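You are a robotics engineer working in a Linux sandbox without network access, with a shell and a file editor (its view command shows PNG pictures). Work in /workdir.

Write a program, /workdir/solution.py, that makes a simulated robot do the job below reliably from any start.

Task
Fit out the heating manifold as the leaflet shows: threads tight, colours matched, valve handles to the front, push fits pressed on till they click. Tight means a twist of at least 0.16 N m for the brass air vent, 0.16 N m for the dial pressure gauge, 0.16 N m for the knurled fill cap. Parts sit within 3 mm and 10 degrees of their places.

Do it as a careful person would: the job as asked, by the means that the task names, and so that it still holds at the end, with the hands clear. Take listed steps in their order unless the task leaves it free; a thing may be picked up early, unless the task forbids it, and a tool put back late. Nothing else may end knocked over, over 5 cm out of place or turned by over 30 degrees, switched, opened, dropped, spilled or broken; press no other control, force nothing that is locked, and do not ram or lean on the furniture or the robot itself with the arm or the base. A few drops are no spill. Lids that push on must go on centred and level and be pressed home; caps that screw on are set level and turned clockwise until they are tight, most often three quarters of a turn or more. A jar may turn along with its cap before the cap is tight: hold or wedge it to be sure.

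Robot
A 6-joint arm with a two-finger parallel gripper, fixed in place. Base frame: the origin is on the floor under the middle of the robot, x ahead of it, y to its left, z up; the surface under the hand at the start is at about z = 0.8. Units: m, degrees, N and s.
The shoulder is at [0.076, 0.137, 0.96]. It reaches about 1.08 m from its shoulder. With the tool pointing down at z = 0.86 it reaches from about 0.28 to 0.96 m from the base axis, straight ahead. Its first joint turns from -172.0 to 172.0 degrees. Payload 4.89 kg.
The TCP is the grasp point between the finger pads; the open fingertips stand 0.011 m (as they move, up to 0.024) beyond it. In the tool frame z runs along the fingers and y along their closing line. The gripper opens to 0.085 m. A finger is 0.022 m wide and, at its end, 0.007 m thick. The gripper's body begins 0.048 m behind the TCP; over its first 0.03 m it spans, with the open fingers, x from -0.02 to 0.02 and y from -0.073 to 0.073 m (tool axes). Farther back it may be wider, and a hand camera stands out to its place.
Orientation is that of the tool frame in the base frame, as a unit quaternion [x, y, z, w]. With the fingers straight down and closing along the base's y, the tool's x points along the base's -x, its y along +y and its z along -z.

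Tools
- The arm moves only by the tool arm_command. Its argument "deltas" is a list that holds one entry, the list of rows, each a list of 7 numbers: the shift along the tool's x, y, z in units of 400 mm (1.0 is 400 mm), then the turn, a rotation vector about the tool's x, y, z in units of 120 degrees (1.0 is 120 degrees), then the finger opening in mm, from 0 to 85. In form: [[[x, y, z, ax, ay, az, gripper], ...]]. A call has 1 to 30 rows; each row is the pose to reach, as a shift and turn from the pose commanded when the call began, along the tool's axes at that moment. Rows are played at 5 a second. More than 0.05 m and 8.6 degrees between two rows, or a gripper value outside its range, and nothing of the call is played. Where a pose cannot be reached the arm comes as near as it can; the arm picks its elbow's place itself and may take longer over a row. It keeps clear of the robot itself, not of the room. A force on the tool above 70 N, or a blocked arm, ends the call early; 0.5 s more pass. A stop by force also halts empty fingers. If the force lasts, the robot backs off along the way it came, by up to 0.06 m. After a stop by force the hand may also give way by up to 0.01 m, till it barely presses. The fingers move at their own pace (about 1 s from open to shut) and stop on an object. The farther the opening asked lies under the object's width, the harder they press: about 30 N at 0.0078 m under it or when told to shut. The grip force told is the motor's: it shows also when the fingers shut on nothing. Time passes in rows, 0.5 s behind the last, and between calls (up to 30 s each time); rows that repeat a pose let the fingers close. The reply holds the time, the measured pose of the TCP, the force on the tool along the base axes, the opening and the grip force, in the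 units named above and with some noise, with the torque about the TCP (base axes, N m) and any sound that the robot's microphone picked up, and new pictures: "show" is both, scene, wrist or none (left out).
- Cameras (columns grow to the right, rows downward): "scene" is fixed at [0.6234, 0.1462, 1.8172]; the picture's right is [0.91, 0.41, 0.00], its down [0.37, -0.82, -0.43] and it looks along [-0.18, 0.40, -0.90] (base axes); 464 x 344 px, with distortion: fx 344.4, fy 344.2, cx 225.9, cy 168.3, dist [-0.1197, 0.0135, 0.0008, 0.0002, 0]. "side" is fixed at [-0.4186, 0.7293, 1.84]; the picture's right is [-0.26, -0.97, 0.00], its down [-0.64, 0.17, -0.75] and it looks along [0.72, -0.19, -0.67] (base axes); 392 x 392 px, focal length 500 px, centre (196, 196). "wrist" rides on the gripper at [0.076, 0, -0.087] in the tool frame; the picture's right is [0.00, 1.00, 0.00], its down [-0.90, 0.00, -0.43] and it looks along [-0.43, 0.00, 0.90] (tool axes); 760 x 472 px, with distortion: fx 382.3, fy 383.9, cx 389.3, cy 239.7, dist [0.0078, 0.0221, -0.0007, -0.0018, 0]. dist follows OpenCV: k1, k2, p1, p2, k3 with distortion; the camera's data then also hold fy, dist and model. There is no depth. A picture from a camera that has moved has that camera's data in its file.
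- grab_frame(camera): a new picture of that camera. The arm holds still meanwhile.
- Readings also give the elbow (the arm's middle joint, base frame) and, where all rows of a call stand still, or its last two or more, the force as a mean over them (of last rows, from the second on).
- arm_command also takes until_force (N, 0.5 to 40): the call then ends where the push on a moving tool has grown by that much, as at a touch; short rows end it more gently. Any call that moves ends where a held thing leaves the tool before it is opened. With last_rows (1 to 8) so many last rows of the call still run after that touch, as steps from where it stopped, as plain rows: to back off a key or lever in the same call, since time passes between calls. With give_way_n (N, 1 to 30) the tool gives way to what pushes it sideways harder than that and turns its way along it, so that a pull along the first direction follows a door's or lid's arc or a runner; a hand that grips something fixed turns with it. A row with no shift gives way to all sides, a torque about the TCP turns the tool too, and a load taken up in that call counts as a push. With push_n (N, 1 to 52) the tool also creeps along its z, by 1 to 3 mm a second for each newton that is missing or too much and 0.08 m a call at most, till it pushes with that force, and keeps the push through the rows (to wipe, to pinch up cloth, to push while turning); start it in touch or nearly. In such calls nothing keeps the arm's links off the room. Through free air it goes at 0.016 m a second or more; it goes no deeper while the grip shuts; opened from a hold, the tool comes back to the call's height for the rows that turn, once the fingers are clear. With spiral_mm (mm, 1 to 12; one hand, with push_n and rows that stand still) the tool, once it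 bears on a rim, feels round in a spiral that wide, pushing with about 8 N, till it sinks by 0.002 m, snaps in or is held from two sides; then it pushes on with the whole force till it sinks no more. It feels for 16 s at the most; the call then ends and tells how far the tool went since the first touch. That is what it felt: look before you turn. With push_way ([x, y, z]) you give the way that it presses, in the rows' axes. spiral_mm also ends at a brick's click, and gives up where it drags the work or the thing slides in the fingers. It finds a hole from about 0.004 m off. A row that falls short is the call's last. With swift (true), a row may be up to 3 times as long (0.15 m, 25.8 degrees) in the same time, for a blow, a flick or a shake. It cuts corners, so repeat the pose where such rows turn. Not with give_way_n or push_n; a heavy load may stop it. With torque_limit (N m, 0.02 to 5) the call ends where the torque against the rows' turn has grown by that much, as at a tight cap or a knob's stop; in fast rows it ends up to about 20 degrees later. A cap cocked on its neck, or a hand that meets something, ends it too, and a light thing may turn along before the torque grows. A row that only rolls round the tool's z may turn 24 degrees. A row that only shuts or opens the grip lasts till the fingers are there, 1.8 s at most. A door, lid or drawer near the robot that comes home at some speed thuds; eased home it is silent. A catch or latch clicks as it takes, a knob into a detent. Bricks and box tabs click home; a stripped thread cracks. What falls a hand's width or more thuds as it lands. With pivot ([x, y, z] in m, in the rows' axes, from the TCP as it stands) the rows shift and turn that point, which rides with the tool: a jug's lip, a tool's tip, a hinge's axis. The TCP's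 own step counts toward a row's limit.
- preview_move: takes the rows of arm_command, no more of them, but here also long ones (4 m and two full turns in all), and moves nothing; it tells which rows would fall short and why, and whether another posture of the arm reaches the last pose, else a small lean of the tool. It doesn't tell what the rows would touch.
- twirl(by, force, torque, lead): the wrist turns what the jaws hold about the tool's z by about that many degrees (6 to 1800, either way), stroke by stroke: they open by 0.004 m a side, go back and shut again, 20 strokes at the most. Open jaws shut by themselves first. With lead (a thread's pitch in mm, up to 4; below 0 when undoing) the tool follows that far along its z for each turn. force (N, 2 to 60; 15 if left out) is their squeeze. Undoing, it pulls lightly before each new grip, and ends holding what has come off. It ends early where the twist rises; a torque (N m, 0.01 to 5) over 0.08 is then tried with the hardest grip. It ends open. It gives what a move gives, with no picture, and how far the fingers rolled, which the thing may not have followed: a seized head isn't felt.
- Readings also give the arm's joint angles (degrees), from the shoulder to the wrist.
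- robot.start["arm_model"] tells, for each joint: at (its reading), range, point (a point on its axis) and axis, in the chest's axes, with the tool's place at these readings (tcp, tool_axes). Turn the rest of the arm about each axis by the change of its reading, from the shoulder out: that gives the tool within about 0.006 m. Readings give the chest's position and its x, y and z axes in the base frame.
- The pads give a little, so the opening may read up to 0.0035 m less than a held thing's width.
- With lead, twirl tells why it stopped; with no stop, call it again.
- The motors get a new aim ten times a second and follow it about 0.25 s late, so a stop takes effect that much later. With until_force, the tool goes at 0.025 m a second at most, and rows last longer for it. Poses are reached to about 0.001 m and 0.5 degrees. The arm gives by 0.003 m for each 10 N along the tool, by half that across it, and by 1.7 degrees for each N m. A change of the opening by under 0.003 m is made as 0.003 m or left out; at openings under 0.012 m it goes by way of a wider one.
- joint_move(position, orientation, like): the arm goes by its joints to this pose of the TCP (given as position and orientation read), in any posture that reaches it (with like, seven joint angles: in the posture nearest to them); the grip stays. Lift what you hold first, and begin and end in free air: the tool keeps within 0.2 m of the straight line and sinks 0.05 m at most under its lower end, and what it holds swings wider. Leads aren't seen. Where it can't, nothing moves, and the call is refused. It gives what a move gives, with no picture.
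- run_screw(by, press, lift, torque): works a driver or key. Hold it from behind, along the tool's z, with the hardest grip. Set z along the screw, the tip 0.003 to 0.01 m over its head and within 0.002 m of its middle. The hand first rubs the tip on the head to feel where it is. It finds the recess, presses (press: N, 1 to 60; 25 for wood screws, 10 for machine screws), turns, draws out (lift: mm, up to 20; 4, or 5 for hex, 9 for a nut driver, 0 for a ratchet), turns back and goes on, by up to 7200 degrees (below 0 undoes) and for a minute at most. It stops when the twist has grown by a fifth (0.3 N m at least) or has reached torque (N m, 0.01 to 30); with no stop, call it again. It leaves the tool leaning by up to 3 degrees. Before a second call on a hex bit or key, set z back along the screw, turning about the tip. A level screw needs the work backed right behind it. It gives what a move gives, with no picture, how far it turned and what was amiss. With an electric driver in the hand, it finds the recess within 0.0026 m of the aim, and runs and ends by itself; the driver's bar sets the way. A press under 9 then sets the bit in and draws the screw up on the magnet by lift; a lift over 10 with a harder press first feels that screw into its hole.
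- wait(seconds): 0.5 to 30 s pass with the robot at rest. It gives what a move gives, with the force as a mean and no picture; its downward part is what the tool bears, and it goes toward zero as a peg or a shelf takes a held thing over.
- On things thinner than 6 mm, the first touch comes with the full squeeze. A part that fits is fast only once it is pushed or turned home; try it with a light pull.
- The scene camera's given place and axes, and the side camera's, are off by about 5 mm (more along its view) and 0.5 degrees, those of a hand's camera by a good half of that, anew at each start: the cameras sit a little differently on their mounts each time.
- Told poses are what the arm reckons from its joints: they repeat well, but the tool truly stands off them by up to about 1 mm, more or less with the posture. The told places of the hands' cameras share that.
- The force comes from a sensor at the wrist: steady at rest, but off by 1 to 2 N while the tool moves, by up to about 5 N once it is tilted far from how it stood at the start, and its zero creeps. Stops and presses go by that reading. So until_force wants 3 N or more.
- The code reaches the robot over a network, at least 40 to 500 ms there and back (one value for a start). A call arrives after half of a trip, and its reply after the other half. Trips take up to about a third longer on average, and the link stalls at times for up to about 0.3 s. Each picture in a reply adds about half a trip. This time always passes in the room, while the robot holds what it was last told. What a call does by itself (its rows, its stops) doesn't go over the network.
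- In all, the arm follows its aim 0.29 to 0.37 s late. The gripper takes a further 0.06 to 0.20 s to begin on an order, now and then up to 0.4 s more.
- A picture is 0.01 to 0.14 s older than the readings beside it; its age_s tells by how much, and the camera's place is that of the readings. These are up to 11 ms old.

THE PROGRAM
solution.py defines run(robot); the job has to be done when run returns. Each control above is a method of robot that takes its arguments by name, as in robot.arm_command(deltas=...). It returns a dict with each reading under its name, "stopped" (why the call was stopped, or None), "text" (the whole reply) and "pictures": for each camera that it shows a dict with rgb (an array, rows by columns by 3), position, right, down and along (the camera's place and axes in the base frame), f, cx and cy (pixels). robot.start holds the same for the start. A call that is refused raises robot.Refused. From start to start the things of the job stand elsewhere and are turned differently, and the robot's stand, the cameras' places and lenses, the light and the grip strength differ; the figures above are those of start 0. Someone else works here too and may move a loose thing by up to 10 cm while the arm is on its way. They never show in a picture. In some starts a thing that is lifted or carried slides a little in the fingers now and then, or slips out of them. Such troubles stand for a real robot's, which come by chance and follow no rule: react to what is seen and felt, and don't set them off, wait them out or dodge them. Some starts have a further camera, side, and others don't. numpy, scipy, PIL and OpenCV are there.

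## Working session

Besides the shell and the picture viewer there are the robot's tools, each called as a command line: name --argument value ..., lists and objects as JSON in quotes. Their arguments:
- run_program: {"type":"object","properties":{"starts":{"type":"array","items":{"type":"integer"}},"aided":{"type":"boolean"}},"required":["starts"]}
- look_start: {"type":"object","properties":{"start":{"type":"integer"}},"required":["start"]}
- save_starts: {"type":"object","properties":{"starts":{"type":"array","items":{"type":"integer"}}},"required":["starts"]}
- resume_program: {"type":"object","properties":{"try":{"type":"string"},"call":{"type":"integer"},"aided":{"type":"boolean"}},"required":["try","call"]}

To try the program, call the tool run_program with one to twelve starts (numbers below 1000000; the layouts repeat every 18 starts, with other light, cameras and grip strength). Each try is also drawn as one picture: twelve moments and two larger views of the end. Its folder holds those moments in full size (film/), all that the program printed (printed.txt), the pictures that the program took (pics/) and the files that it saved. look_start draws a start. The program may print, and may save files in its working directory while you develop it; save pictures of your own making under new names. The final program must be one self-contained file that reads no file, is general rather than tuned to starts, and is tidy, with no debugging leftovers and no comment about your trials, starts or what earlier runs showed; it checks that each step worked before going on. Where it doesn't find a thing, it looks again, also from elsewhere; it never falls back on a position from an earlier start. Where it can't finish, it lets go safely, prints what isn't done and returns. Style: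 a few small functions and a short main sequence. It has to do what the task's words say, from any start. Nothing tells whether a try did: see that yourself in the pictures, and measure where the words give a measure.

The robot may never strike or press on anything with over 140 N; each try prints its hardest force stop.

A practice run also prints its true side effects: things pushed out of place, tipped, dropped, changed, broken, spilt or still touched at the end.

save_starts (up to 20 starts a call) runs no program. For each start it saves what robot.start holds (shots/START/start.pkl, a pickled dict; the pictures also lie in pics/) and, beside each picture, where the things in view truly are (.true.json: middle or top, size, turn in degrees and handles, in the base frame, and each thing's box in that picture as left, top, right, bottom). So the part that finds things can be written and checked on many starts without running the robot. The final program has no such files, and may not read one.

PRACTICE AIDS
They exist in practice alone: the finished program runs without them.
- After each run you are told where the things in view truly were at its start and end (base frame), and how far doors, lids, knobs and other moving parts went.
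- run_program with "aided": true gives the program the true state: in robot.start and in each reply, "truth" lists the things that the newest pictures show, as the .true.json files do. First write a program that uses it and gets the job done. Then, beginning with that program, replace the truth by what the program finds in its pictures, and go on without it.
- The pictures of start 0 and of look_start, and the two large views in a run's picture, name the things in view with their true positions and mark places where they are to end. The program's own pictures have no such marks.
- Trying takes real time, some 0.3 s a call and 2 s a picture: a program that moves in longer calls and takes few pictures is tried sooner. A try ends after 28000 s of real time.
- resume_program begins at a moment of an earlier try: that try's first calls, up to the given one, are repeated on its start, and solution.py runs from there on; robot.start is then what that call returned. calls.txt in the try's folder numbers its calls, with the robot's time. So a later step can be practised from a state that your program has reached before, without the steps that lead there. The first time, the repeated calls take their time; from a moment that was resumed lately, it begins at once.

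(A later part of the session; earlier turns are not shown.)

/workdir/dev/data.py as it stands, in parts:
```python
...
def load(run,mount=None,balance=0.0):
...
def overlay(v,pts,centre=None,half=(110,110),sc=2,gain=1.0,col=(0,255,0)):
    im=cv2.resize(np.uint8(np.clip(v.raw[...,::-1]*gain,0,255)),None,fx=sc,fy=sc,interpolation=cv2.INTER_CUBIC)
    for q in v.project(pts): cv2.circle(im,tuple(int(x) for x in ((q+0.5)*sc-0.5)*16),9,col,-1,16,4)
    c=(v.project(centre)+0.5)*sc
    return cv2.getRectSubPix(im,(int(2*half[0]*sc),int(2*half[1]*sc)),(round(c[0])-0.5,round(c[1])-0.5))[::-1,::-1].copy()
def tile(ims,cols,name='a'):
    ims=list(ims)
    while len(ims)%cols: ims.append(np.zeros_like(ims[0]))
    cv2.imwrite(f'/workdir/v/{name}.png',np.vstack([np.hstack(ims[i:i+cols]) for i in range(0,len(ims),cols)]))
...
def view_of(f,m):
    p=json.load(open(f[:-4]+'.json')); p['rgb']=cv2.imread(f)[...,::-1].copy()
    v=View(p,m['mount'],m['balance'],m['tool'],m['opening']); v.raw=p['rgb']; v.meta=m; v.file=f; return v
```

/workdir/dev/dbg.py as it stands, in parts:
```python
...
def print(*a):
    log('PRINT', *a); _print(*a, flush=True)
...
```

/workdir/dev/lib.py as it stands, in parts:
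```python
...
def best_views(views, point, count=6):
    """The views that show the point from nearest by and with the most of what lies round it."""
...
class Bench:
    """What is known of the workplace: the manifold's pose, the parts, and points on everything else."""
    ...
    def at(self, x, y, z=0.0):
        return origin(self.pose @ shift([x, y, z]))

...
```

```bash
cd /workdir && cat dev/src/20_view.py dev/src/30_manifold.py dev/src/50_cloud.py; cat dev/t48.py; cat dev/data.py | head -80
```

```text
# ---------------------------------------------------------------- pictures

CONTRAST = np.float32([1, 2, 1.5])  # how much a step in each of the three tones counts
MOUNT_SPREAD = np.repeat([3 * MM, 0.006], 3)
COLOURS = ("red", "blue", "yellow")
MATERIALS = {  # how common; mean and spread of the tones, counted from the kit board's; how redness goes with warmth
    "board": (3, (0, 0, 0), (0.22, 0.017, 0.06), 0.46),
    "table": (3, (0.16, -0.08, -0.185), (0.18, 0.011, 0.027), 0.68),
    "brass": (1, (-0.63, 0.14, 0.7), (0.3, 0.035, 0.19), 0.29),
    "copper": (1, (-0.83, 0.46, 0.41), (0.21, 0.07, 0.2), 0.5),
    "steel": (1, (-0.35, -0.095, -0.21), (0.32, 0.04, 0.12), 0.54),
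    "white": (1, (0.27, -0.13, -0.217), (0.24, 0.013, 0.036), 0.65),
    "black": (1, (-1.15, -0.09, -0.2), (0.35, 0.033, 0.1), 0.51),
    "red": (1, (-0.98, 0.8, 0), (0.24, 0.14, 0.085), 0.17),
    "blue": (1, (-0.82, -0.41, -0.7), (0.2, 0.05, 0.11), 1.0),
    "yellow": (1, (-0.62, 0.085, 1.0), (0.28, 0.034, 0.35), 0.05),
    "any": (3, (-0.5, 0.05, 0), (0.8, 0.25, 0.5), 0.4)}


class View:
    """A picture with its camera. mount corrects the told camera pose; the hand's balls mark what the hand hides."""

    def __init__(self, picture, mount=np.eye(4), balance=0.0, tool=None, opening=0.0):
        self.told = frame(np.array(picture["position"]), np.array(picture["right"]), np.array(picture["along"]))
        self.focal = np.array([picture["f"], picture.get("fy", picture["f"])])
        self.centre = np.array([picture["cx"], picture["cy"]])
        self.lens = picture.get("dist", np.zeros(5))
        self.camera, self.tool, self.opening = self.told @ mount, tool, opening
        self.rgb, self.balance = picture["rgb"], balance
        self.free = np.zeros(self.rgb.shape[:2], np.uint8)
        self.free[3:-3, 3:-3] = 1
        if tool is not None:
            balls = hand_balls(opening)
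            centres = place(tool, balls[:, :3])
            for pixel, depth, radius in zip(self.project(centres), local(self.camera, centres)[:, 2], balls[:, 3]):
                if depth > 0.04:
                    cv2.circle(self.free, np.int32(pixel).tolist(), int(self.focal[0] * radius / depth), 0, -1)

    @cached_property
    def tones(self):
        return tones(self.rgb, 0.7) - np.float32(self.balance)

    @cached_property
    def likeness(self):
        """For each material and pixel: how much the pixel's tones speak for it, as 40 times a logarithm."""
        odds, shares = [], np.float32([material[0] for material in MATERIALS.values()])
        for _, mean, spread, slope in MATERIALS.values():
            scale = np.float32([[1, 0, 0], [0, 1, 0], [0, -slope, 1]] / np.array(spread))
            off = (self.tones - np.float32(mean)) @ scale
            odds.append((1 + off ** 2 @ np.full(3, 0.1, np.float32)) ** -6.5 / float(np.prod(spread)))
        odds[-1] = np.tensordot(shares / shares.sum(), odds, 1)
        likeness = np.int8(np.log(np.clip(odds / odds[-1], 0.14, 20)) * 40)
        for index, name in enumerate(MATERIALS):
            if name in COLOURS:
                likeness[index] = cv2.dilate(np.int16(likeness[index]), np.ones((3, 3)))
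            if name == "steel":
                likeness[index] = np.maximum(likeness[index], -25)
        return likeness

    def evidence(self, pixels, materials):
        """The likeness at the pixels to the materials with these numbers, and whether the pixels show the room."""
        column, row = np.moveaxis(np.int32(pixels + 0.5).clip(0, np.subtract(self.free.shape[::-1], 1)), -1, 0)
        return self.likeness[materials, row, column] / np.float32(40), self.free[row, column]

    def project(self, points):
        return self.pixels((points - origin(self.camera)) @ self.camera[:3, :3])

    def pixels(self, seen):
        """Where points in the camera's frame show in the picture."""
        x, y = np.moveaxis(np.clip(seen[..., :2] / np.maximum(seen[..., 2:], 1e-6), -1.5, 1.5), -1, 0)
        k1, k2, p1, p2, k3 = self.lens
        r = x * x + y * y
        gain = 1 + r * (k1 + r * (k2 + r * k3)) + 2 * p1 * y + 2 * p2 * x
        return np.stack([x * gain + p2 * r, y * gain + p1 * r], -1) * self.focal + self.centre


def sample(image, pixels):
    """The image's values at pixel positions of any shape; zero outside."""
    flat = np.float32(pixels).reshape(-1, 2)
    rows = np.pad(flat, ((0, 1024 - len(flat) % 1024), (0, 0))).reshape(-1, 1024, 2)
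    values = cv2.remap(image, rows, None, cv2.INTER_LINEAR)
    return values.reshape(-1, *image.shape[2:])[:len(flat)].reshape(pixels.shape[:-1] + image.shape[2:])


def tones(rgb, blur):
    """Brightness, redness and warmth on a logarithmic scale, so that shade changes only the first."""
    r, g, b = np.moveaxis(np.log(cv2.GaussianBlur(np.float32(rgb), (0, 0), blur) + 8), -1, 0)
    return np.stack([(r + g + b) / 3, r - g, g - b], -1)


def edges_near(view, points, tangents, reach):
    """For points of an outline: the edge pixels next to them, the outline's normals there and the edges' strength."""
    pixels = view.project(points)
    along = unit(view.project(points + tangents * 1e-4) - pixels)
    across, offsets = along[:, ::-1] * [1, -1], np.arange(-reach - 0.8, reach + 0.81, 0.2)
    line = pixels[:, None] + across[:, None] * offsets[:, None]
    profile = sum(sample(view.tones, line + k * along[:, None]) for k in (-1, 0, 1)) / 3
    strength, offsets = norm((profile[:, 8:] - profile[:, :-8]) * CONTRAST), offsets[4:-4]
    peaks = (strength >= np.roll(strength, 1, 1)) & (strength >= np.roll(strength, -1, 1))
    peaks[:, [0, -1]] = False
    best = np.argmax(peaks * np.sqrt(strength) * np.exp(-(offsets / reach) ** 2), 1)
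    edges = pixels + across * offsets[best, None]
    askew = norm((sample(view.tones, edges + 0.8 * along) - sample(view.tones, edges - 0.8 * along)) * CONTRAST)
    return edges, across, ((peaks * strength)[np.arange(len(best)), best] - 1.5 * askew) * sample(view.free, pixels)


def fit(views, outline, pose, pivot, spread, reaches, mount=None):
    """Moves a model until its outline lies on the edges in the views; with mount, corrects the camera's mount too.

    spread says how far the model may shift along and turn about the axes of pivot (m, radians). Returns the pose,
    the mount and the share of the outline that lies on edges.
    """
    start, held = np.eye(4) if mount is None else mount, np.linalg.inv(pivot) @ pose
    spread = np.r_[spread, np.zeros(6) if mount is None else MOUNT_SPREAD] + 1e-9
    change, nudges = np.zeros(12), np.vstack([np.zeros(12), 1e-5 * np.eye(12)])
    for reach in reaches:
        trials = change + nudges
        poses, remounts = pivot @ step(trials[:, :6]) @ held, step(-change[6:]) @ step(trials[:, 6:])
        slopes, misses, weights, shown = [], [], [], 0
        for view in views:
            if mount is not None:
                view.camera = view.told @ start @ step(change[6:])
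            points, tangents = outline(local(poses[0], origin(view.camera)[None])[0])
            shown += sample(view.free, view.project(place(poses[0], points))).sum()
            edge, across, strength = edges_near(view, place(poses[0], points), tangents @ poses[0, :3, :3].T, reach)
            miss = dot(view.pixels(local(view.camera @ remounts, place(poses, points))) - edge, across)
            slopes.append((miss[1:] - miss[0]).T / 1e-5 * spread)
            misses.append(miss[0])
            weights.append(np.clip((strength - 0.01) / 0.08, 0, 1))
        slopes, misses, weights = map(np.concatenate, (slopes, misses, weights))
        move = np.zeros(12)
        for _ in range(4):
            trust = weights / (1 + ((misses + slopes @ move) / max(0.5, reach / 4)) ** 2) ** 2 / max(1, reach / 2) ** 2
            move = -np.linalg.solve(slopes.T * trust @ slopes + np.eye(12), slopes.T * trust @ misses + change / spread)
        change = change + move * spread
    support = (weights * (abs(misses + slopes @ move) < 0.8)).sum() / max(shown, 20)
    return pivot @ step(change[:6]) @ held, start @ step(change[6:]), support


# ---------------------------------------------------------------- the manifold

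TABLE, BOARD, BODY_TOP = -15.5 * MM, -6.5 * MM, 52.5 * MM  # heights in the manifold's frame
PORTS = (np.arange(6) - 2.5) * 58 * MM
LABEL_Y, LABEL_HALF = -36 * MM, np.array([20, 9]) * MM
LABEL_COLOURS = [(125, 118, 108)] + [(135, 55, 50), (60, 80, 115), (120, 90, 20)] + [(125, 118, 108)] * 2
PLATE_COLOUR = (45, 43, 42)
BOSS, STUB = np.array([(62.9, 12), (62.9, 6.8)]) * MM, np.array([(76, 7.5), (56.9, 12.3)]) * MM  # (height, radius)
RIMS = [BOSS, STUB, STUB, STUB, BOSS, np.array([(67.5, 5.8)]) * MM]


def label_strip(pixel):
    """The row of labels as it looks from above."""
    x, y = np.meshgrid(np.arange(-0.174, 0.1741, pixel), np.arange(-0.012, 0.0121, pixel))
    strip = np.full(x.shape + (3,), PLATE_COLOUR, np.float32)
    for port, colour in zip(PORTS, LABEL_COLOURS):
        strip[(abs(x - port) < LABEL_HALF[0]) & (abs(y) < LABEL_HALF[1])] = colour
    return tones(strip, 0.7)


def match_labels(view, middle, reach, yaws, pixel):
    """The best match of the label strip within reach of middle: its score and the manifold's pose."""
    strip, steps = label_strip(pixel) * CONTRAST, np.arange(-reach - 0.18, reach + 0.18, pixel)
    picture = tones(view.rgb, 1.1) * CONTRAST
    flat = np.stack(np.broadcast_arrays(steps, steps[abs(steps) < reach + 0.02, None], 0), -1)
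    best = (-1, None)
    for yaw in yaws:
        plane = shift(middle) @ turn(Z, yaw)
        scores = cv2.matchTemplate(sample(picture, view.project(place(plane, flat))), strip, cv2.TM_CCOEFF_NORMED)
        _, score, _, (column, row) = cv2.minMaxLoc(scores)
        if score > best[0]:
            found = flat[row + len(strip) // 2, column + strip.shape[1] // 2]
            best = (score, plane @ shift(found - LABEL_Y * Y))
    return best


def spot_manifold(view, height):
    """Searches a whole picture for the manifold: the score and its pose."""
    eye, along = origin(view.camera), axis(view.camera)
    middle = eye + along * (height - eye[2]) / min(along[2], -0.3)
    pose = match_labels(view, middle, 0.5, np.arange(0, 360, 4.0), 4 * MM)[1]
    return match_labels(view, origin(pose @ shift(LABEL_Y * Y)), 0.02, heading(pose) + np.arange(-4, 4.1, 0.5), 2 * MM)


def manifold_outline(eye):
    """Points and tangents on the labels' borders and on the rims of the ports."""
    x, y = np.linspace(-0.85, 0.85, 8), np.linspace(-0.7, 0.7, 4)
    border = np.vstack([grid(x, [-1, 1], [0]), grid([-1, 1], y, [0])]) * [*LABEL_HALF, 0] + LABEL_Y * Y
    sides = np.repeat([X, Y], [16, 8], 0)
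    points, tangents = [], []
    for port, rims in zip(PORTS, RIMS):
        hidden = border[:, 1] + (eye[1] - border[:, 1]) * 0.05 / eye[2] > -0.017
        points.append(border[~hidden] + port * X)
        tangents.append(sides[~hidden])
        for height, radius in rims:
            points.append(around(20) * radius + [port, 0, height])
            tangents.append(np.cross(Z, around(20)))
    return np.vstack(points), np.vstack(tangents)


def calibrate(views, rough):
    """The manifold's pose and the correction of the hand camera's mount, from views at different angles."""
    ends, spread = grid(PORTS[[0, 5]], [LABEL_Y], [0]), np.array([0.02, 0.02, 0.01, 1e-9, 1e-9, 0.05])
    matches = [match_labels(view, origin(rough @ shift(LABEL_Y * Y)), 0.035, heading(rough) + np.arange(-2, 2.1, 0.5),
                            1.5 * MM) for view in views]
    seen = [(view, view.project(place(pose, ends))) for view, (score, pose) in zip(views, matches) if score > 0.62]
    if len(seen) < 4:
        raise Trouble("the manifold's labels were not seen well enough")

    def misses(change):
        points, mount = place(rough @ step(change[:6] * spread), ends), step(change[6:] * MOUNT_SPREAD)
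        return np.r_[np.ravel([view.pixels(local(view.told @ mount, points)) - at for view, at in seen]), change]

    change = least_squares(misses, np.zeros(12), loss="soft_l1").x
    pose = rough @ step(change[:6] * spread)
    return fit(views, manifold_outline, pose, pose, spread, [4, 3, 3, 2, 2], step(change[6:] * MOUNT_SPREAD))[:2]


def manifold_skin():
    """Points on the manifold's body, ports and base plate, and on the corner blocks of its cradle."""
    along, block = np.arange(-0.178, 0.18, 0.004), np.linspace(0, 0.04, 14)
    points = [grid(along, np.linspace(-0.016, 0.016, 9), [BODY_TOP]), grid(along, np.linspace(-0.05, 0.05, 21), [0]),
              grid(along, [-0.016, 0.016], [0.025, 0.035, 0.045]),
              grid(np.r_[0.151 + block, -0.151 - block], np.r_[0.019 + block, -0.019 - block], [0.002])]
    for port, rims in zip(PORTS, RIMS):
        points += [around(16) * radius + [port, 0, height] for height, radius in rims]
    return np.vstack(points)


# ---------------------------------------------------------------- what stands in the way

class DepthMap:
    """Depths from two views, in a camera at the first one whose rows run along the line between them."""
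    FOCAL, SIZE = 380.0, np.array([800, 500])

    def __init__(self, first, second):
        base = origin(second.camera) - origin(first.camera)
        along = axis(first.camera) + axis(second.camera)
        self.camera = frame(origin(first.camera), base, along - unit(base) * dot(along, unit(base)))
        rays = np.dstack([*(np.indices(self.SIZE[::-1])[::-1] - self.SIZE[::-1, None, None][::-1] / 2) / self.FOCAL,
                          np.ones(self.SIZE[::-1])]) @ self.camera[:3, :3].T
        pixels = [view.project(origin(view.camera) + rays) for view in (first, second)]
        nearest = 16 * int(self.FOCAL * norm(base) / 0.16 / 16 + 1)
        left, right = (np.pad(sample(view.rgb, at), ((0, 0), (nearest, 0), (0, 0)))
                       for view, at in zip((first, second), pixels))
        matcher = cv2.StereoSGBM_create(0, nearest, 5, P1=300, P2=2400, disp12MaxDiff=1, preFilterCap=31,
                                        uniquenessRatio=12, speckleWindowSize=30, speckleRange=1)
        disparity = matcher.compute(left, right)[:, nearest:] / 16
        self.depth = self.FOCAL * norm(base) / np.maximum(disparity, 1)
        points = origin(self.camera) + rays * self.depth[..., None]
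        good = (disparity > 8) & (sample(first.free, pixels[0]) * sample(second.free, second.project(points)) > 0)
        self.depth, self.points = np.float32(self.depth * good), thinned(points[good], 0.003)

    def compare(self, points):
        """Which points this map confirms, and which it sees through."""
        seen = local(self.camera, points)
        pixels = np.round(seen[:, :2] / np.maximum(seen[:, 2:], 0.01) * self.FOCAL + self.SIZE / 2)
        depth = sample(self.depth, pixels)
        return abs(depth - seen[:, 2]) < 0.02 * seen[:, 2] ** 2, depth - seen[:, 2] > 0.03 * seen[:, 2] ** 2


def thinned(points, cell):
    return points[np.unique(np.int64(points // cell) @ [1 << 24, 1 << 12, 1], return_index=True)[1]]


def point_cloud(views, bench):
    """Points on whatever stands on the bench, as far as several pairs of views agree on them."""
    def raised(some):
        return some[(some[:, 2] > floor_under(bench, some, 0.005) + 0.007) & (norm(some - origin(bench)) < 0.75)]

    maps = [DepthMap(a, b) for a, b in zip(views, views[1:]) if 0.03 < norm(origin(a.camera) - origin(b.camera)) < 0.2]
    points = thinned(np.vstack([raised(depths.points) for depths in maps]), 0.003)
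    confirmed, refuted = sum(np.int32(depths.compare(points)) for depths in maps)
    low = points[:, 2] < floor_under(bench, points) + 0.02
    return points[confirmed >= 2 + low * (1 + 2 * refuted) + ~low * refuted // 3]


class Room:
    """What the arm must keep clear of: the bench top and a cloud of points on the things that stand on it.

    The points are not exact, so the hand may seem to reach into them by the slack.
    """

    def __init__(self, bench, points):
        self.bench, self.fine, self.coarse = bench, cKDTree(points), cKDTree(thinned(points, 0.01))
        self.slack = 1.5 * MM

    def gaps(self, centres, radii):
        """How far each set of balls stays from the things (up to 0.03), and from the bench top."""
        things, radii = 0.03, 1.12 * radii
        for tree, some in ((self.fine, radii < 0.015), (self.coarse, radii >= 0.015)):
            distances = tree.query(centres[..., some, :], distance_upper_bound=radii[some].max() + 0.03)[0]
            things = np.minimum(things, (distances - radii[some]).min(-1))
        return things, (centres[..., 2] - radii - floor_under(self.bench, centres, 0.004)).min(-1)
from data import *
import sys
np.set_printoptions(precision=1)
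class FakeArm(Arm):
    def __init__(s,base): s.base=base; s.load=NO_BALLS; s.held=None
def state(run,n):
    pose,clutter,parts=pickle.load(open(f'/workdir/runs/{run}/survey{n}.pkl','rb'))
    B=Bench(pose); B.clutter=clutter
    for p,(nm,ps) in zip(B.parts,parts): p.pose=ps
    st=pickle.load(open('/workdir/shots/%d/start.pkl'%(int(run.split('start')[1])%18),'rb'))
    return FakeArm(np.add(st['chest position'],st['arm_model']['point'][0])),B
if __name__=='__main__':
    arm,B=state('023_start144',538); part=B.parts[3]; shape=part.shape
    print('handle',axis(part.pose,0)@B.pose[:3,:3])
    def count(tag):
        room=B.room(part); n=0; best=np.inf
        for off in (0,7.5,3.75,11.25):
            g,c=grasps_on(shape,off); pk=pick_costs(arm,room,shape,part.pose,g,c); n+=np.isfinite(pk).sum(); best=min(best,pk.min())
        print(tag,'feasible picks',n,'%.1f'%best)
    count('all')
    keep=[p.pose for p in B.parts]
    for i in (4,5): B.parts[i].pose=None
    count('no other valves')
    for p,k in zip(B.parts,keep): p.pose=k
    c=B.clutter; B.clutter=c[:0]; count('no clutter'); B.clutter=c
    P=local(B.pose,B.room(part).fine.data); m=local(B.pose,middle_of(shape,part.pose)[None])[0]
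    pl=Plot(m,.11,480,((0,1),(0,2))); pl.add(P[(abs(P-m)<.11).all(1)]); pl.add(local(B.pose,place(part.pose,shape.skin)),(255,0,255)); pl.save()
    meta=pickle.load(open('/workdir/runs/023_start144/meta.pkl','rb')); F=sorted(glob.glob('/workdir/runs/023_start144/pics/*_wrist.png'),key=lambda f:int(os.path.basename(f).split('_')[0]))[1:]
    f=[f for mm,f in zip(meta,F) if mm['tag']=='inspect' and 538<mm['call']<550][3]
    im=cv2.resize(cv2.imread(f)[::-1,::-1][36:436,180:580],(480,480)); cv2.imwrite('/workdir/v/a.png',np.hstack([cv2.imread('/workdir/v/a.png'),im]))
from lib import *
import pickle,json,glob,os,time
def load(run,mount=None,balance=0.0):
    d='/workdir/runs/'+run
    meta=pickle.load(open(d+'/meta.pkl','rb'))
    F=sorted(glob.glob(d+'/pics/*_wrist.png'),key=lambda f:int(os.path.basename(f).split('_')[0]))[1:]
    out=[]
    for m,f in zip(meta,F):
        p=json.load(open(f[:-4]+'.json')); assert abs(np.array(p['position'])-m['pos']).max()<1e-3,(f,)
        p['rgb']=cv2.imread(f)[...,::-1].copy()
        v=View(p,m.get('mount',mount) if mount is None else mount,m.get('balance',balance) if mount is None else balance,m['tool'],m['opening']); v.tag=m['tag'].replace('find_manifold','cal'); v.file=f; v.meta=m; v.raw=p['rgb']; out.append(v)
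    return out
RUNS=['007_start14']+['008_start%d'%i for i in (3,5,7,9,10,12,13,22)]+['012_start%d'%i for i in (36,38,39,28,34,31,32,42,41,53)]
def things(run): return pickle.load(open(f'/workdir/runs/{run}/things.pkl','rb'))
def calibrated(run):
    bench,mount=pickle.load(open(f'/workdir/runs/{run}/cal.pkl','rb'))
    V=load(run,mount); b=board_tone([v for v in V if v.tag=='cal'],bench)
    for v in V: v.tones-=b
    return V,bench
def yaw(T): return np.degrees(np.arctan2(T[1,0],T[0,0]))
np.set_printoptions(precision=3,suppress=True,linewidth=200)
def overlay(v,pts,centre=None,half=(110,110),sc=2,gain=1.0,col=(0,255,0)):
    im=cv2.resize(np.uint8(np.clip(v.raw[...,::-1]*gain,0,255)),None,fx=sc,fy=sc,interpolation=cv2.INTER_CUBIC)
    for q in v.project(pts): cv2.circle(im,tuple(int(x) for x in ((q+0.5)*sc-0.5)*16),9,col,-1,16,4)
    c=(v.project(centre)+0.5)*sc
    return cv2.getRectSubPix(im,(int(2*half[0]*sc),int(2*half[1]*sc)),(round(c[0])-0.5,round(c[1])-0.5))[::-1,::-1].copy()
def tile(ims,cols,name='a'):
    ims=list(ims)
    while len(ims)%cols: ims.append(np.zeros_like(ims[0]))
    cv2.imwrite(f'/workdir/v/{name}.png',np.vstack([np.hstack(ims[i:i+cols]) for i in range(0,len(ims),cols)]))
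class Plot:
    """two orthographic panels (x-y and y-z or x-z) in the manifold's frame"""
    def __init__(s,c,half,px=600,pairs=((0,1),(1,2))):
        s.c,s.k,s.px,s.pairs=np.array(c),px/2/half,px,pairs; s.ims=[np.full((px,px,3),255,np.uint8) for _ in pairs]
        for im,(a,b) in zip(s.ims,pairs):
            for g in np.arange(-1,1,0.05):
                u=int(px/2+(g-s.c[a])*s.k); v=int(px/2-(g-s.c[b])*s.k)
                cv2.line(im,(u,0),(u,px),(225,225,225)); cv2.line(im,(0,v),(px,v),(225,225,225))
                cv2.putText(im,'%d'%round(g*1e3),(u,px-4),0,.35,(0,0,0)); cv2.putText(im,'%d'%round(g*1e3),(2,v),0,.35,(0,0,0))
    def add(s,P,col=None,R=None,panels=None):
        for k,(im,(a,b)) in enumerate(zip(s.ims,s.pairs)):
            if panels is not None and k not in panels: continue
            C=cv2.applyColorMap(np.uint8(np.clip((P[:,2:]+.02)/.25,0,1)*255),cv2.COLORMAP_JET)[:,0].tolist() if len(P) else []
            for i in np.argsort(P[:,2]):
                p=P[i]; c=col or C[i]
                cv2.circle(im,(int(s.px/2+(p[a]-s.c[a])*s.k),int(s.px/2-(p[b]-s.c[b])*s.k)),1 if R is None else int(R[i]*s.k),c,-1 if R is None else 1)
    def save(s,name='a'): tile(s.ims,len(s.ims),name)
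def view_of(f,m):
    p=json.load(open(f[:-4]+'.json')); p['rgb']=cv2.imread(f)[...,::-1].copy()
    v=View(p,m['mount'],m['balance'],m['tool'],m['opening']); v.raw=p['rgb']; v.meta=m; v.file=f; return v
```

```bash
cd /workdir/dev && cat > t51.py <<'EOF'
from data import *
def survey_views(run,n):
    meta=pickle.load(open(f'/workdir/runs/{run}/meta.pkl','rb')); F=sorted(glob.glob(f'/workdir/runs/{run}/pics/*_wrist.png'),key=lambda f:int(os.path.basename(f).split('_')[0]))[1:]
    pose,clutter,parts=pickle.load(open(f'/workdir/runs/{run}/survey{n}.pkl','rb'))
    B=Bench(pose); B.clutter=clutter
    for p,(nm,ps) in zip(B.parts,parts): p.pose=ps
    idx=[i for i,m in enumerate(meta) if m['call']<=n]
    out=[]
    for i in idx[::-1]:
        if meta[i]['tag']!='survey' : break
        out.append(view_of(F[i],meta[i]))
    return out[::-1],B
if __name__=='__main__':
    ims=[]
    for run,n in (('024_start150',444),('024_start153',404)):
        V,B=survey_views(run,n); print(len(V))
        c=B.at(.25,.05,.06)
        for v in best_views(V,c,4):
            ims.append(overlay(v,np.zeros((0,3)),c,(70,70),2.5,1.3))
    tile(ims,4)
EOF
OMP_NUM_THREADS=1 python3 -u t51.py; ls ../runs/024_start153/*.pkl; cat dbg.py
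```

```text
40
40
../runs/024_start153/meta.pkl
../runs/024_start153/survey1026.pkl
../runs/024_start153/survey154.pkl
../runs/024_start153/survey404.pkl
../runs/024_start153/survey491.pkl
../runs/024_start153/survey598.pkl
../runs/024_start153/survey705.pkl
../runs/024_start153/survey75.pkl
../runs/024_start153/survey812.pkl
../runs/024_start153/survey919.pkl


# ======== development logging (not part of the solution)
import pickle, time as _time, traceback
np.set_printoptions(precision=1, suppress=True, linewidth=200)
META, STACK, LOG, G = [], [], open('log.txt', 'w'), {}
_print = print
def log(*a):
    _print('%6.1f' % (G['arm'].reply['time'] if 'arm' in G else 0), *a, file=LOG, flush=True)
def print(*a):
    log('PRINT', *a); _print(*a, flush=True)
def brief(r):
    d = {k[:7]: r[k] for k in ('stopped', 'heard', 'force', 'gripper_width', 'fingers rolled', 'strokes', 'the tool went since the first touch') if r.get(k) is not None}
    if 'stopped' in d: d['stopped'] = d['stopped'].split('; the commanded')[0].replace('the force on the tool changed by as much as was asked', 'F').replace('stopped in ', '')
    return ' '.join('%s=%s' % kv for kv in d.items())
_init, _look, _note, _rows = Arm.__init__, Arm.look, Arm.note, Arm.rows
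def init(self, robot):
    _init(self, robot); G['arm'] = self; G['n'] = 0; G['cpu'] = _time.process_time()
def look(self):
    v = _look(self)
    META.append(dict(tag=STACK[-1] if STACK else '', part=G.get('part'), tool=v.tool, opening=v.opening, truth=self.reply.get('truth'), time=self.reply['time'], mount=self.mount, balance=self.balance, call=G['n'],
                     bench=G['bench'].pose if 'bench' in G else None, pos=np.array(self.reply['pictures']['wrist']['position'])))
    pickle.dump(META, open('meta.pkl', 'wb'))
    return v
def rows(self, steps, **o):
    G['opt'] = o
    return _rows(self, steps, **o)
def note(self, reply):
    G['n'] += 1; r = _note(self, reply); o = G.pop('opt', {'twirl': 1})
    if (o and 'show' not in o) or r['stopped'] or r.get('heard'):
        at = self.pose if self.held is None else self.pose @ self.held
        log('    #%d' % G['n'], {k: v for k, v in o.items() if k != 'push_way'}, 'tcp' if self.held is None else 'foot', local(G['bench'].pose, origin(at)[None])[0] * 1e3 if 'bench' in G else '', 'roll %.0f' % self.joints[-1], brief(r))
    return r
Arm.__init__, Arm.look, Arm.note, Arm.rows = init, look, note, rows
def show(part, pose):
    if pose is None: return 'None'
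    b = G['bench'].pose; m = middle_of(part.shape, pose)
    s = 'mid %s axis %s' % (local(b, m[None])[0] * 1e3, np.round(axis(pose) @ b[:3, :3], 2).tolist())
    c = origin(pose @ shift(part.shape.middle + (0.006 * X if part.shape.handle is not None else 0)))
    T = [t for t in (G['arm'].reply.get('truth') or (META[-1]['truth'] if META else None) or []) if 'size' in t and abs(t['size'][2] - part.shape.length) < 0.0015]
    if T:
        t = min(T, key=lambda t: norm(c - t['centre'])); s += ' | off truth %s tilt %.0f/%s yaw %s' % ((c - t['centre']) @ b[:3, :3] * 1e3, angle(axis(pose), Z), t['tilt'], t['yaw'])
    return s
def wrap(name):
    f = globals()[name]
    def g(*a, **k):
        part = next((x for x in a if isinstance(x, Part)), None)
        for x in a:
            if isinstance(x, Bench): G['bench'] = x
        if part: G['part'] = part.name
        STACK.append(name); log('#%d' % G['n'], name, part.name if part else '', 'cpu %.0f' % (_time.process_time() - G['cpu']))
        before = G['arm'].held
        try: r = f(*a, **k)
        finally: STACK.pop()
        arm = G['arm']
        if name == 'survey':
            pickle.dump((G['bench'].pose, G['bench'].clutter, [(p.name, p.pose) for p in G['bench'].parts]), open('survey%d.pkl' % G['n'], 'wb'))
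            for p in G['bench'].parts:
                if not p.in_port: log('     ', p.name, show(p, p.pose))
        if name == 'inspect': log('     ', show(part, part.pose))
        if name == 'plan':
            g_, goal, port = r[0], r[1], r[2]
            log('      lean %.0f tip at %s to_port %s tool axis at goal %s' % (angle(axis(g_), -Z), origin(g_ @ shift(0.024 * Z)) * 1e3, port, np.round(axis(goal @ g_) @ G['bench'].pose[:3, :3], 2).tolist()))
        if name == 'pick': log('      width %.1f grip %.0f' % (arm.width * 1e3, arm.reply['grasp_force']))
        if name == 'check_hold':
            log('      change', step_between(before, arm.held) * np.repeat([1e3, 57.3], 3), 'width %.1f' % (arm.width * 1e3)); log('      before', show(part, arm.pose @ before)); log('      after ', show(part, arm.pose @ arm.held))
        return r
    globals()[name] = g
for _n in 'find_manifold survey inspect plan pick check_hold let_go lay_down set_in screw_tight press_home verify free_hand set_straight'.split(): wrap(_n)
_settle = settle
def settle(views, shape, guesses, *a):
    r = _settle(views, shape, guesses, *a)
    if STACK and STACK[-1] != 'survey': log('      settle', len(views), len(guesses), '%.2f' % r[0])
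    if STACK and STACK[-1] == 'verify':
        part = next(p for p in G['bench'].parts if p.name == G['part'])
        log('      VERIFY', part.name, '%.2f' % r[0], step_between(G['bench'].port(part, part.seat) @ shift(shape.middle), r[1] @ shift(shape.middle)) * np.repeat([1e3, 57.3], 3), show(part, r[1]).split('|')[-1])
    return r
_search = search
def search(views, bench, shape, count, hints):
    ranked, last = bench.ranked, []
    def spy(shape, fits):
        last[:] = ranked(shape, fits); return last
    bench.ranked = spy
    try: return _search(views, bench, shape, count, hints)
    finally:
        del bench.ranked
        log('      search', next(p.name for p in bench.parts if p.shape is shape), [(round(float(q), 2), np.int32(local(bench.pose, middle_of(shape, p)[None])[0, :2] * 1e3).tolist()) for q, p in last[:count + 2]])
_run = run
def run(robot):
    try: _run(robot)
    except Exception: print(traceback.format_exc()[-900:])
```

View /workdir/v/a.png

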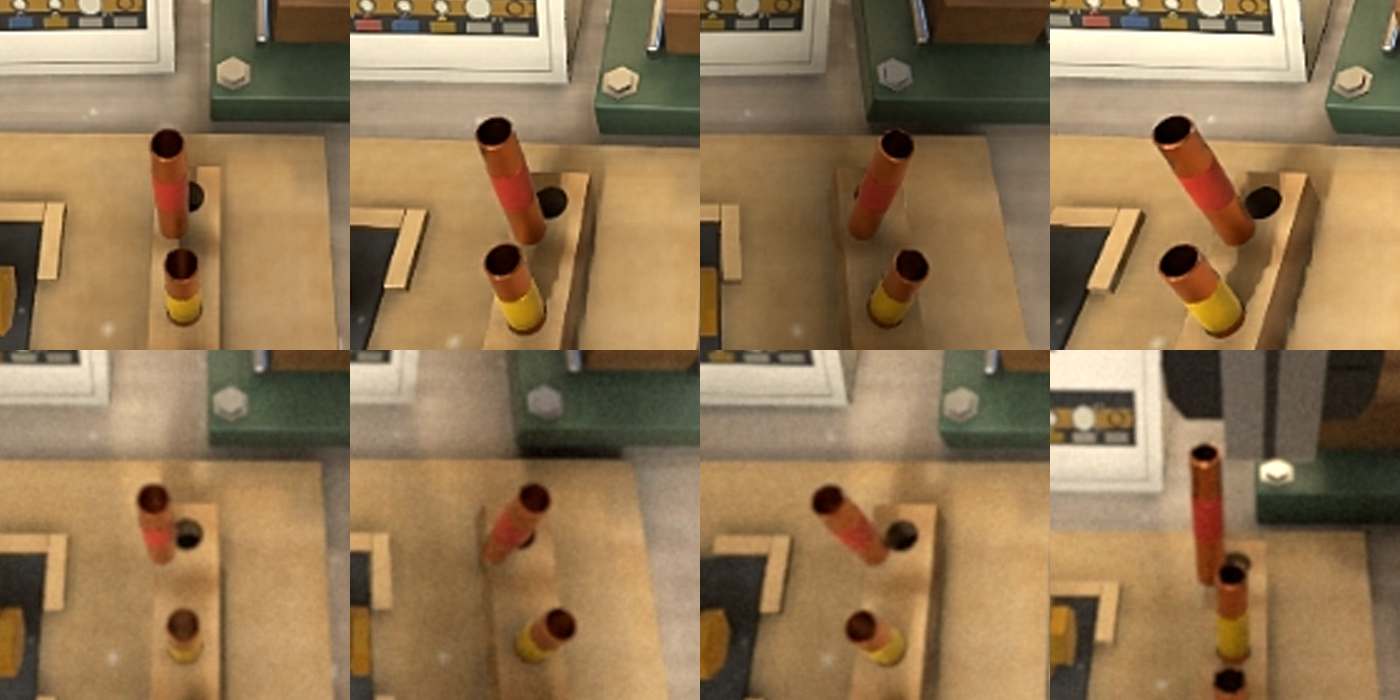

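```bash
cd /workdir/dev && ls -lt t4*.py t5*.py hold*.pkl | head -16; grep -l "hold.pkl" t*.py; cat ../runs/024_start148/log.txt | cut -c1-200 | awk '/1876.4 #848/{f=1} f' | grep -v settle | head -90
```

```text
-rw-r--r-- 1 agent agent     892 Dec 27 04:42 t51.py
-rw-r--r-- 1 agent agent    1454 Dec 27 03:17 t50.py
-rw-r--r-- 1 agent agent     577 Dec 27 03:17 t49.py
-rw-r--r-- 1 agent agent    1849 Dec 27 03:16 t48.py
-rw-r--r-- 1 agent agent    1775 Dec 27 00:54 t47.py
-rw-r--r-- 1 agent agent    1699 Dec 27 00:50 t46.py
-rw-r--r-- 1 agent agent    1366 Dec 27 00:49 t44.py
-rw-r--r-- 1 agent agent 5202901 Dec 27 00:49 holdfits.pkl
-rw-r--r-- 1 agent agent    1314 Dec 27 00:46 t43.py
-rw-r--r-- 1 agent agent     887 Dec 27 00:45 t45.py
-rw-r--r-- 1 agent agent  320254 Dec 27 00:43 hold.pkl
-rw-r--r-- 1 agent agent    1639 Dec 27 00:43 t42.py
-rw-r--r-- 1 agent agent    1276 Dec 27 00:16 t41.py
-rw-r--r-- 1 agent agent     252 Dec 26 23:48 t40.py
-rw-r--r-- 1 agent agent    1270 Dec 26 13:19 t5.py
-rw-r--r-- 1 agent agent     784 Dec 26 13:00 t4.py
t42.py
t43.py
t44.py
t45.py
1876.4 #848 let_go red tail cpu 341
1879.3 #850 inspect red tail cpu 341
1908.0       mid [ -10.5 -116.6    1.4] axis [-0.94, -0.34, 0.01] | off truth [-1.4 -0.4  1.5] tilt 89/90 yaw -115.0
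1908.0 #861 plan red tail cpu 344
1908.0       lean 75 tip at [ 0.5 -1.9 59.5] to_port True tool axis at goal [0.48, 0.84, -0.26]
1908.0 #861 pick red tail cpu 344
1924.8     #866 {'until_force': 4} tcp [ -29.6 -122.9   22.4] roll -121 force=[0.8, -1.7, -0.4] gripper=0.024
1928.8       width 14.4 grip 27
1928.8 #868 set_in red tail cpu 344
1935.5 #869 check_hold red tail cpu 345
1936.4       change [ 1.3 -3.8  1.4 -3.  -1.2 -0. ] width 14.4
1936.4       before mid [-86.8  -0.9 193. ] axis [0.0, -0.0, 1.0] | off truth [-0.5 -1.3  1.1] tilt 0/1 yaw 118.0
1936.4       after  mid [-86.1   0.4 194.3] axis [-0.02, -0.05, 1.0] | off truth [ 0.2 -0.   2.4] tilt 3/1 yaw 118.0
1940.3     #872 {'until_force': 5} foot [-87.3  -0.  119.5] roll 11 stopped=row 5: F force=[1.9, -3.6, -0.8] gripper=0.0144
1942.3     #873 {'push_n': 8} foot [-86.7   0.6 119.1] roll 11 force=[2.5, -3.0, 7.4] gripper=0.0144
1959.2     #874 {'spiral_mm': 4, 'push_n': 8} foot [-87.7   3.5 117.3] roll 11 force=[1.2, -3.8, 6.6] gripper=0.0144 the too=[0.0018, 0.0024, -0.0019]
1960.8 #875 check_hold red tail cpu 345
1961.7       change [-0.4  0.3  0.3  0.3  0.4 -0. ] width 14.4
1961.7       before mid [-87.1   0.9 188.7] axis [0.0, 0.01, 1.0] | off truth [0.6 0.5 0.8] tilt 1/6 yaw 122.0
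1961.7       after  mid [-87.2   0.8 189. ] axis [0.0, 0.02, 1.0] | off truth [0.6 0.4 1.1] tilt 1/6 yaw 122.0
1966.0     #878 {'until_force': 5} foot [-86.7  -0.6 117.6] roll 11 stopped=row 6: F force=[2.7, -3.5, -0.7] gripper=0.0144
1968.0     #879 {'push_n': 8} foot [-86.2  -0.  117.5] roll 11 force=[2.7, -4.6, 7.3] gripper=0.0144
1984.9     #880 {'spiral_mm': 4, 'push_n': 8} foot [-86.5   1.7 115.1] roll 10 force=[0.8, -3.1, 6.4] gripper=0.0144 the too=[0.0014, 0.0005, -0.002]
1986.4 PRINT red tail: it does not go into its port
1986.4 #881 free_hand red tail cpu 347
1988.2 #882 lay_down red tail cpu 347
1995.2 #883 check_hold red tail cpu 347
1996.1       change [-0.  -0.4  0.6 -0.4  0.1  0. ] width 14.4
1996.1       before mid [ -10.3 -115.8   32.1] axis [-0.94, -0.34, 0.02] | off truth [ 0.9 -0.3 -0.8] tilt 89/94 yaw -117.0
1996.1       after  mid [ -10.9 -116.    32. ] axis [-0.94, -0.34, 0.02] | off truth [ 0.3 -0.5 -0.9] tilt 89/94 yaw -117.0
2001.2     #885 {'until_force': 4} foot [ 32.  -99.7   1.8] roll -120 stopped=row 17: F force=[0.4, -1.9, 0.4] gripper=0.0144
2001.2 #885 let_go red tail cpu 348
2004.3 #887 inspect red tail cpu 348
2032.5       mid [ -11.9 -116.     1.4] axis [-0.93, -0.36, 0.0] | off truth [-1.4 -1.3  1.5] tilt 90/90 yaw -114.0
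2032.5 #898 plan red tail cpu 350
2032.5       lean 75 tip at [-1.7  1.  59.5] to_port True tool axis at goal [0.48, 0.84, -0.26]
2032.5 #898 pick red tail cpu 351
2049.2     #903 {'until_force': 4} tcp [ -31.  -124.3   22.8] roll -123 force=[0.4, -2.2, -0.9] gripper=0.0243
2053.3       width 14.4 grip 26
2053.3 #905 set_in red tail cpu 351
2059.9 #906 check_hold red tail cpu 351
2060.9       change [ 2.9 -1.3  0.2 -1.2 -2.8 -0. ] width 14.4
2060.9       before mid [-87.   -0.2 193. ] axis [-0.0, -0.0, 1.0] | off truth [-0.  -1.3  1.1] tilt 0/1 yaw 122.0
2060.9       after  mid [-87.4  -0.9 193.1] axis [0.02, 0.05, 1.0] | off truth [-0.4 -2.   1.2] tilt 3/1 yaw 122.0
2065.0     #909 {'until_force': 5} foot [-86.7   0.4 117.8] roll 8 stopped=row 6: F force=[2.3, -3.2, -0.3] gripper=0.0144
2067.0     #910 {'push_n': 8} foot [-87.1   0.5 117.7] roll 8 force=[0.5, -3.5, 8.0] gripper=0.0144
2083.9     #911 {'spiral_mm': 4, 'push_n': 8} foot [-87.5   1.3 114.6] roll 6 force=[1.1, -3.6, 4.7] gripper=0.0144 the too=[0.0004, 0.0001, -0.0031]
2085.5 #912 check_hold red tail cpu 352
2086.4       change [ 0.4 -0.2  3.  -0.1 -0.2 -0. ] width 14.4
2086.4       before mid [-87.2   1.4 188.5] axis [0.01, 0.01, 1.0] | off truth [-0.9 -1.9 -2.4] tilt 1/3 yaw 123.0
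2086.4       after  mid [-87.3   1.1 191.5] axis [0.01, 0.01, 1.0] | off truth [-1.  -2.1  0.6] tilt 1/3 yaw 123.0
2090.5     #915 {'until_force': 5} foot [-86.6  -0.7 117.5] roll 8 stopped=row 6: F force=[2.5, -3.4, -0.8] gripper=0.0144
2092.5     #916 {'push_n': 8} foot [-86.5  -0.6 117.3] roll 8 force=[0.5, -4.7, 7.3] gripper=0.0144
2109.4     #917 {'spiral_mm': 4, 'push_n': 8} foot [-86.7   1.9 114.7] roll 6 force=[2.8, -1.9, 5.3] gripper=0.0144 the too=[0.0019, 0.0, -0.0028]
2110.9 PRINT red tail: it does not go into its port
2110.9 #918 free_hand red tail cpu 353
2112.7 #919 lay_down red tail cpu 353
2119.7 #920 check_hold red tail cpu 353
2120.6       change [-4.   2.2  0.7  1.9  3.6 -0. ] width 14.4
2120.6       before mid [ -10.6 -114.4   30.4] axis [-0.93, -0.36, 0.01] | off truth [1.3 0.4 0.5] tilt 90/87 yaw -114.0
2120.6       after  mid [ -11.2 -114.5   29.1] axis [-0.93, -0.36, 0.08] | off truth [ 0.7  0.2 -0.8] tilt 86/87 yaw -114.0
2125.8     #922 {'until_force': 4} foot [ 31.6 -98.2  -1. ] roll -123 stopped=row 18: F force=[1.1, -2.2, 0.0] gripper=0.0144
2125.8 #922 let_go red tail cpu 354
2128.5 #924 inspect red tail cpu 354
2156.7       mid [ -12.9 -115.2    1.6] axis [-0.93, -0.36, 0.02] | off truth [-1.  -0.4  1.7] tilt 89/90 yaw -114.0
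2156.7 #935 plan red tail cpu 357
2156.7       lean 75 tip at [ 1.9 -0.  59.5] to_port True tool axis at goal [0.48, 0.84, -0.26]
2156.7 #935 pick red tail cpu 357
2173.5     #940 {'until_force': 4} tcp [ -31.3 -125.1   22.9] roll -124 force=[-0.2, -2.5, -0.4] gripper=0.0243
2177.9       width 14.7 grip 27
2177.9 #942 set_in red tail cpu 358
2184.3 #943 check_hold red tail cpu 358
2185.3       change [ 1.9 -0.   0.9 -0.  -1.4 -0. ] width 14.7
2185.3       before mid [-86.7   1.1 192.8] axis [-0.0, 0.0, 1.0] | off truth [-0.4 -0.7  1.9] tilt 0/1 yaw 126.0
2185.3       after  mid [-86.2   1.9 193.7] axis [-0.01, -0.02, 1.0] | off truth [0.1 0.1 2.8] tilt 1/1 yaw 126.0
2189.5     #946 {'until_force': 5} foot [-86.7  -0.7 119.3] roll 10 stopped=row 5: F force=[1.3, -3.5, -0.5] gripper=0.0147
2191.4     #947 {'push_n': 8} foot [-86.5   0.  118.9] roll 10 force=[2.1, -3.0, 7.7] gripper=0.0147
2208.3     #948 {'spiral_mm': 4, 'push_n': 8} foot [-86.   -1.3 115.8] roll 11 force=[2.7, -3.5, 5.0] gripper=0.0144 the too=[-0.0006, -0.0003, -0.003]
2209.9 #949 check_hold red tail cpu 359
2210.8       change [ 0.6  0.2  2.2  0.3 -0.6  0. ] width 14.4
2210.8       before mid [-86.8   0.2 188.6] axis [0.01, 0.01, 1.0] | off truth [-0.5 -1.6 -0.3] tilt 0/6 yaw 133.0
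2210.8       after  mid [-86.8   0.3 190.8] axis [0.0, -0.0, 1.0] | off truth [-0.5 -1.5  1.9] tilt 0/6 yaw 133.0
2215.1     #952 {'until_force': 5} foot [-86.2   0.4 117.7] roll 10 stopped=row 6: F force=[2.2, -3.8, -0.8] gripper=0.0144
2217.0     #953 {'push_n': 8} foot [-86.5   1.4 117.5] roll 10 force=[2.3, -3.3, 7.6] gripper=0.0144
2224.2     #954 {'spiral_mm': 4, 'push_n': 8} foot [-83.5   2.  111.3] roll 11 stopped=row 2: the held thing left the tool force=[1.1, -4.1, -1.3] gripper=0.0048 the too=[0.0033, -0.001, -0.0059]
2224.2 PRINT red tail: it slipped out of the fingers
2224.2 #954 free_hand red tail cpu 360
2225.9 #955 let_go red tail cpu 360
2230.2 PRINT Not done: air vent, pressure gauge, fill cap, red tail, cap on the red tail, cap on the blue tail, cap on the yellow tail
```

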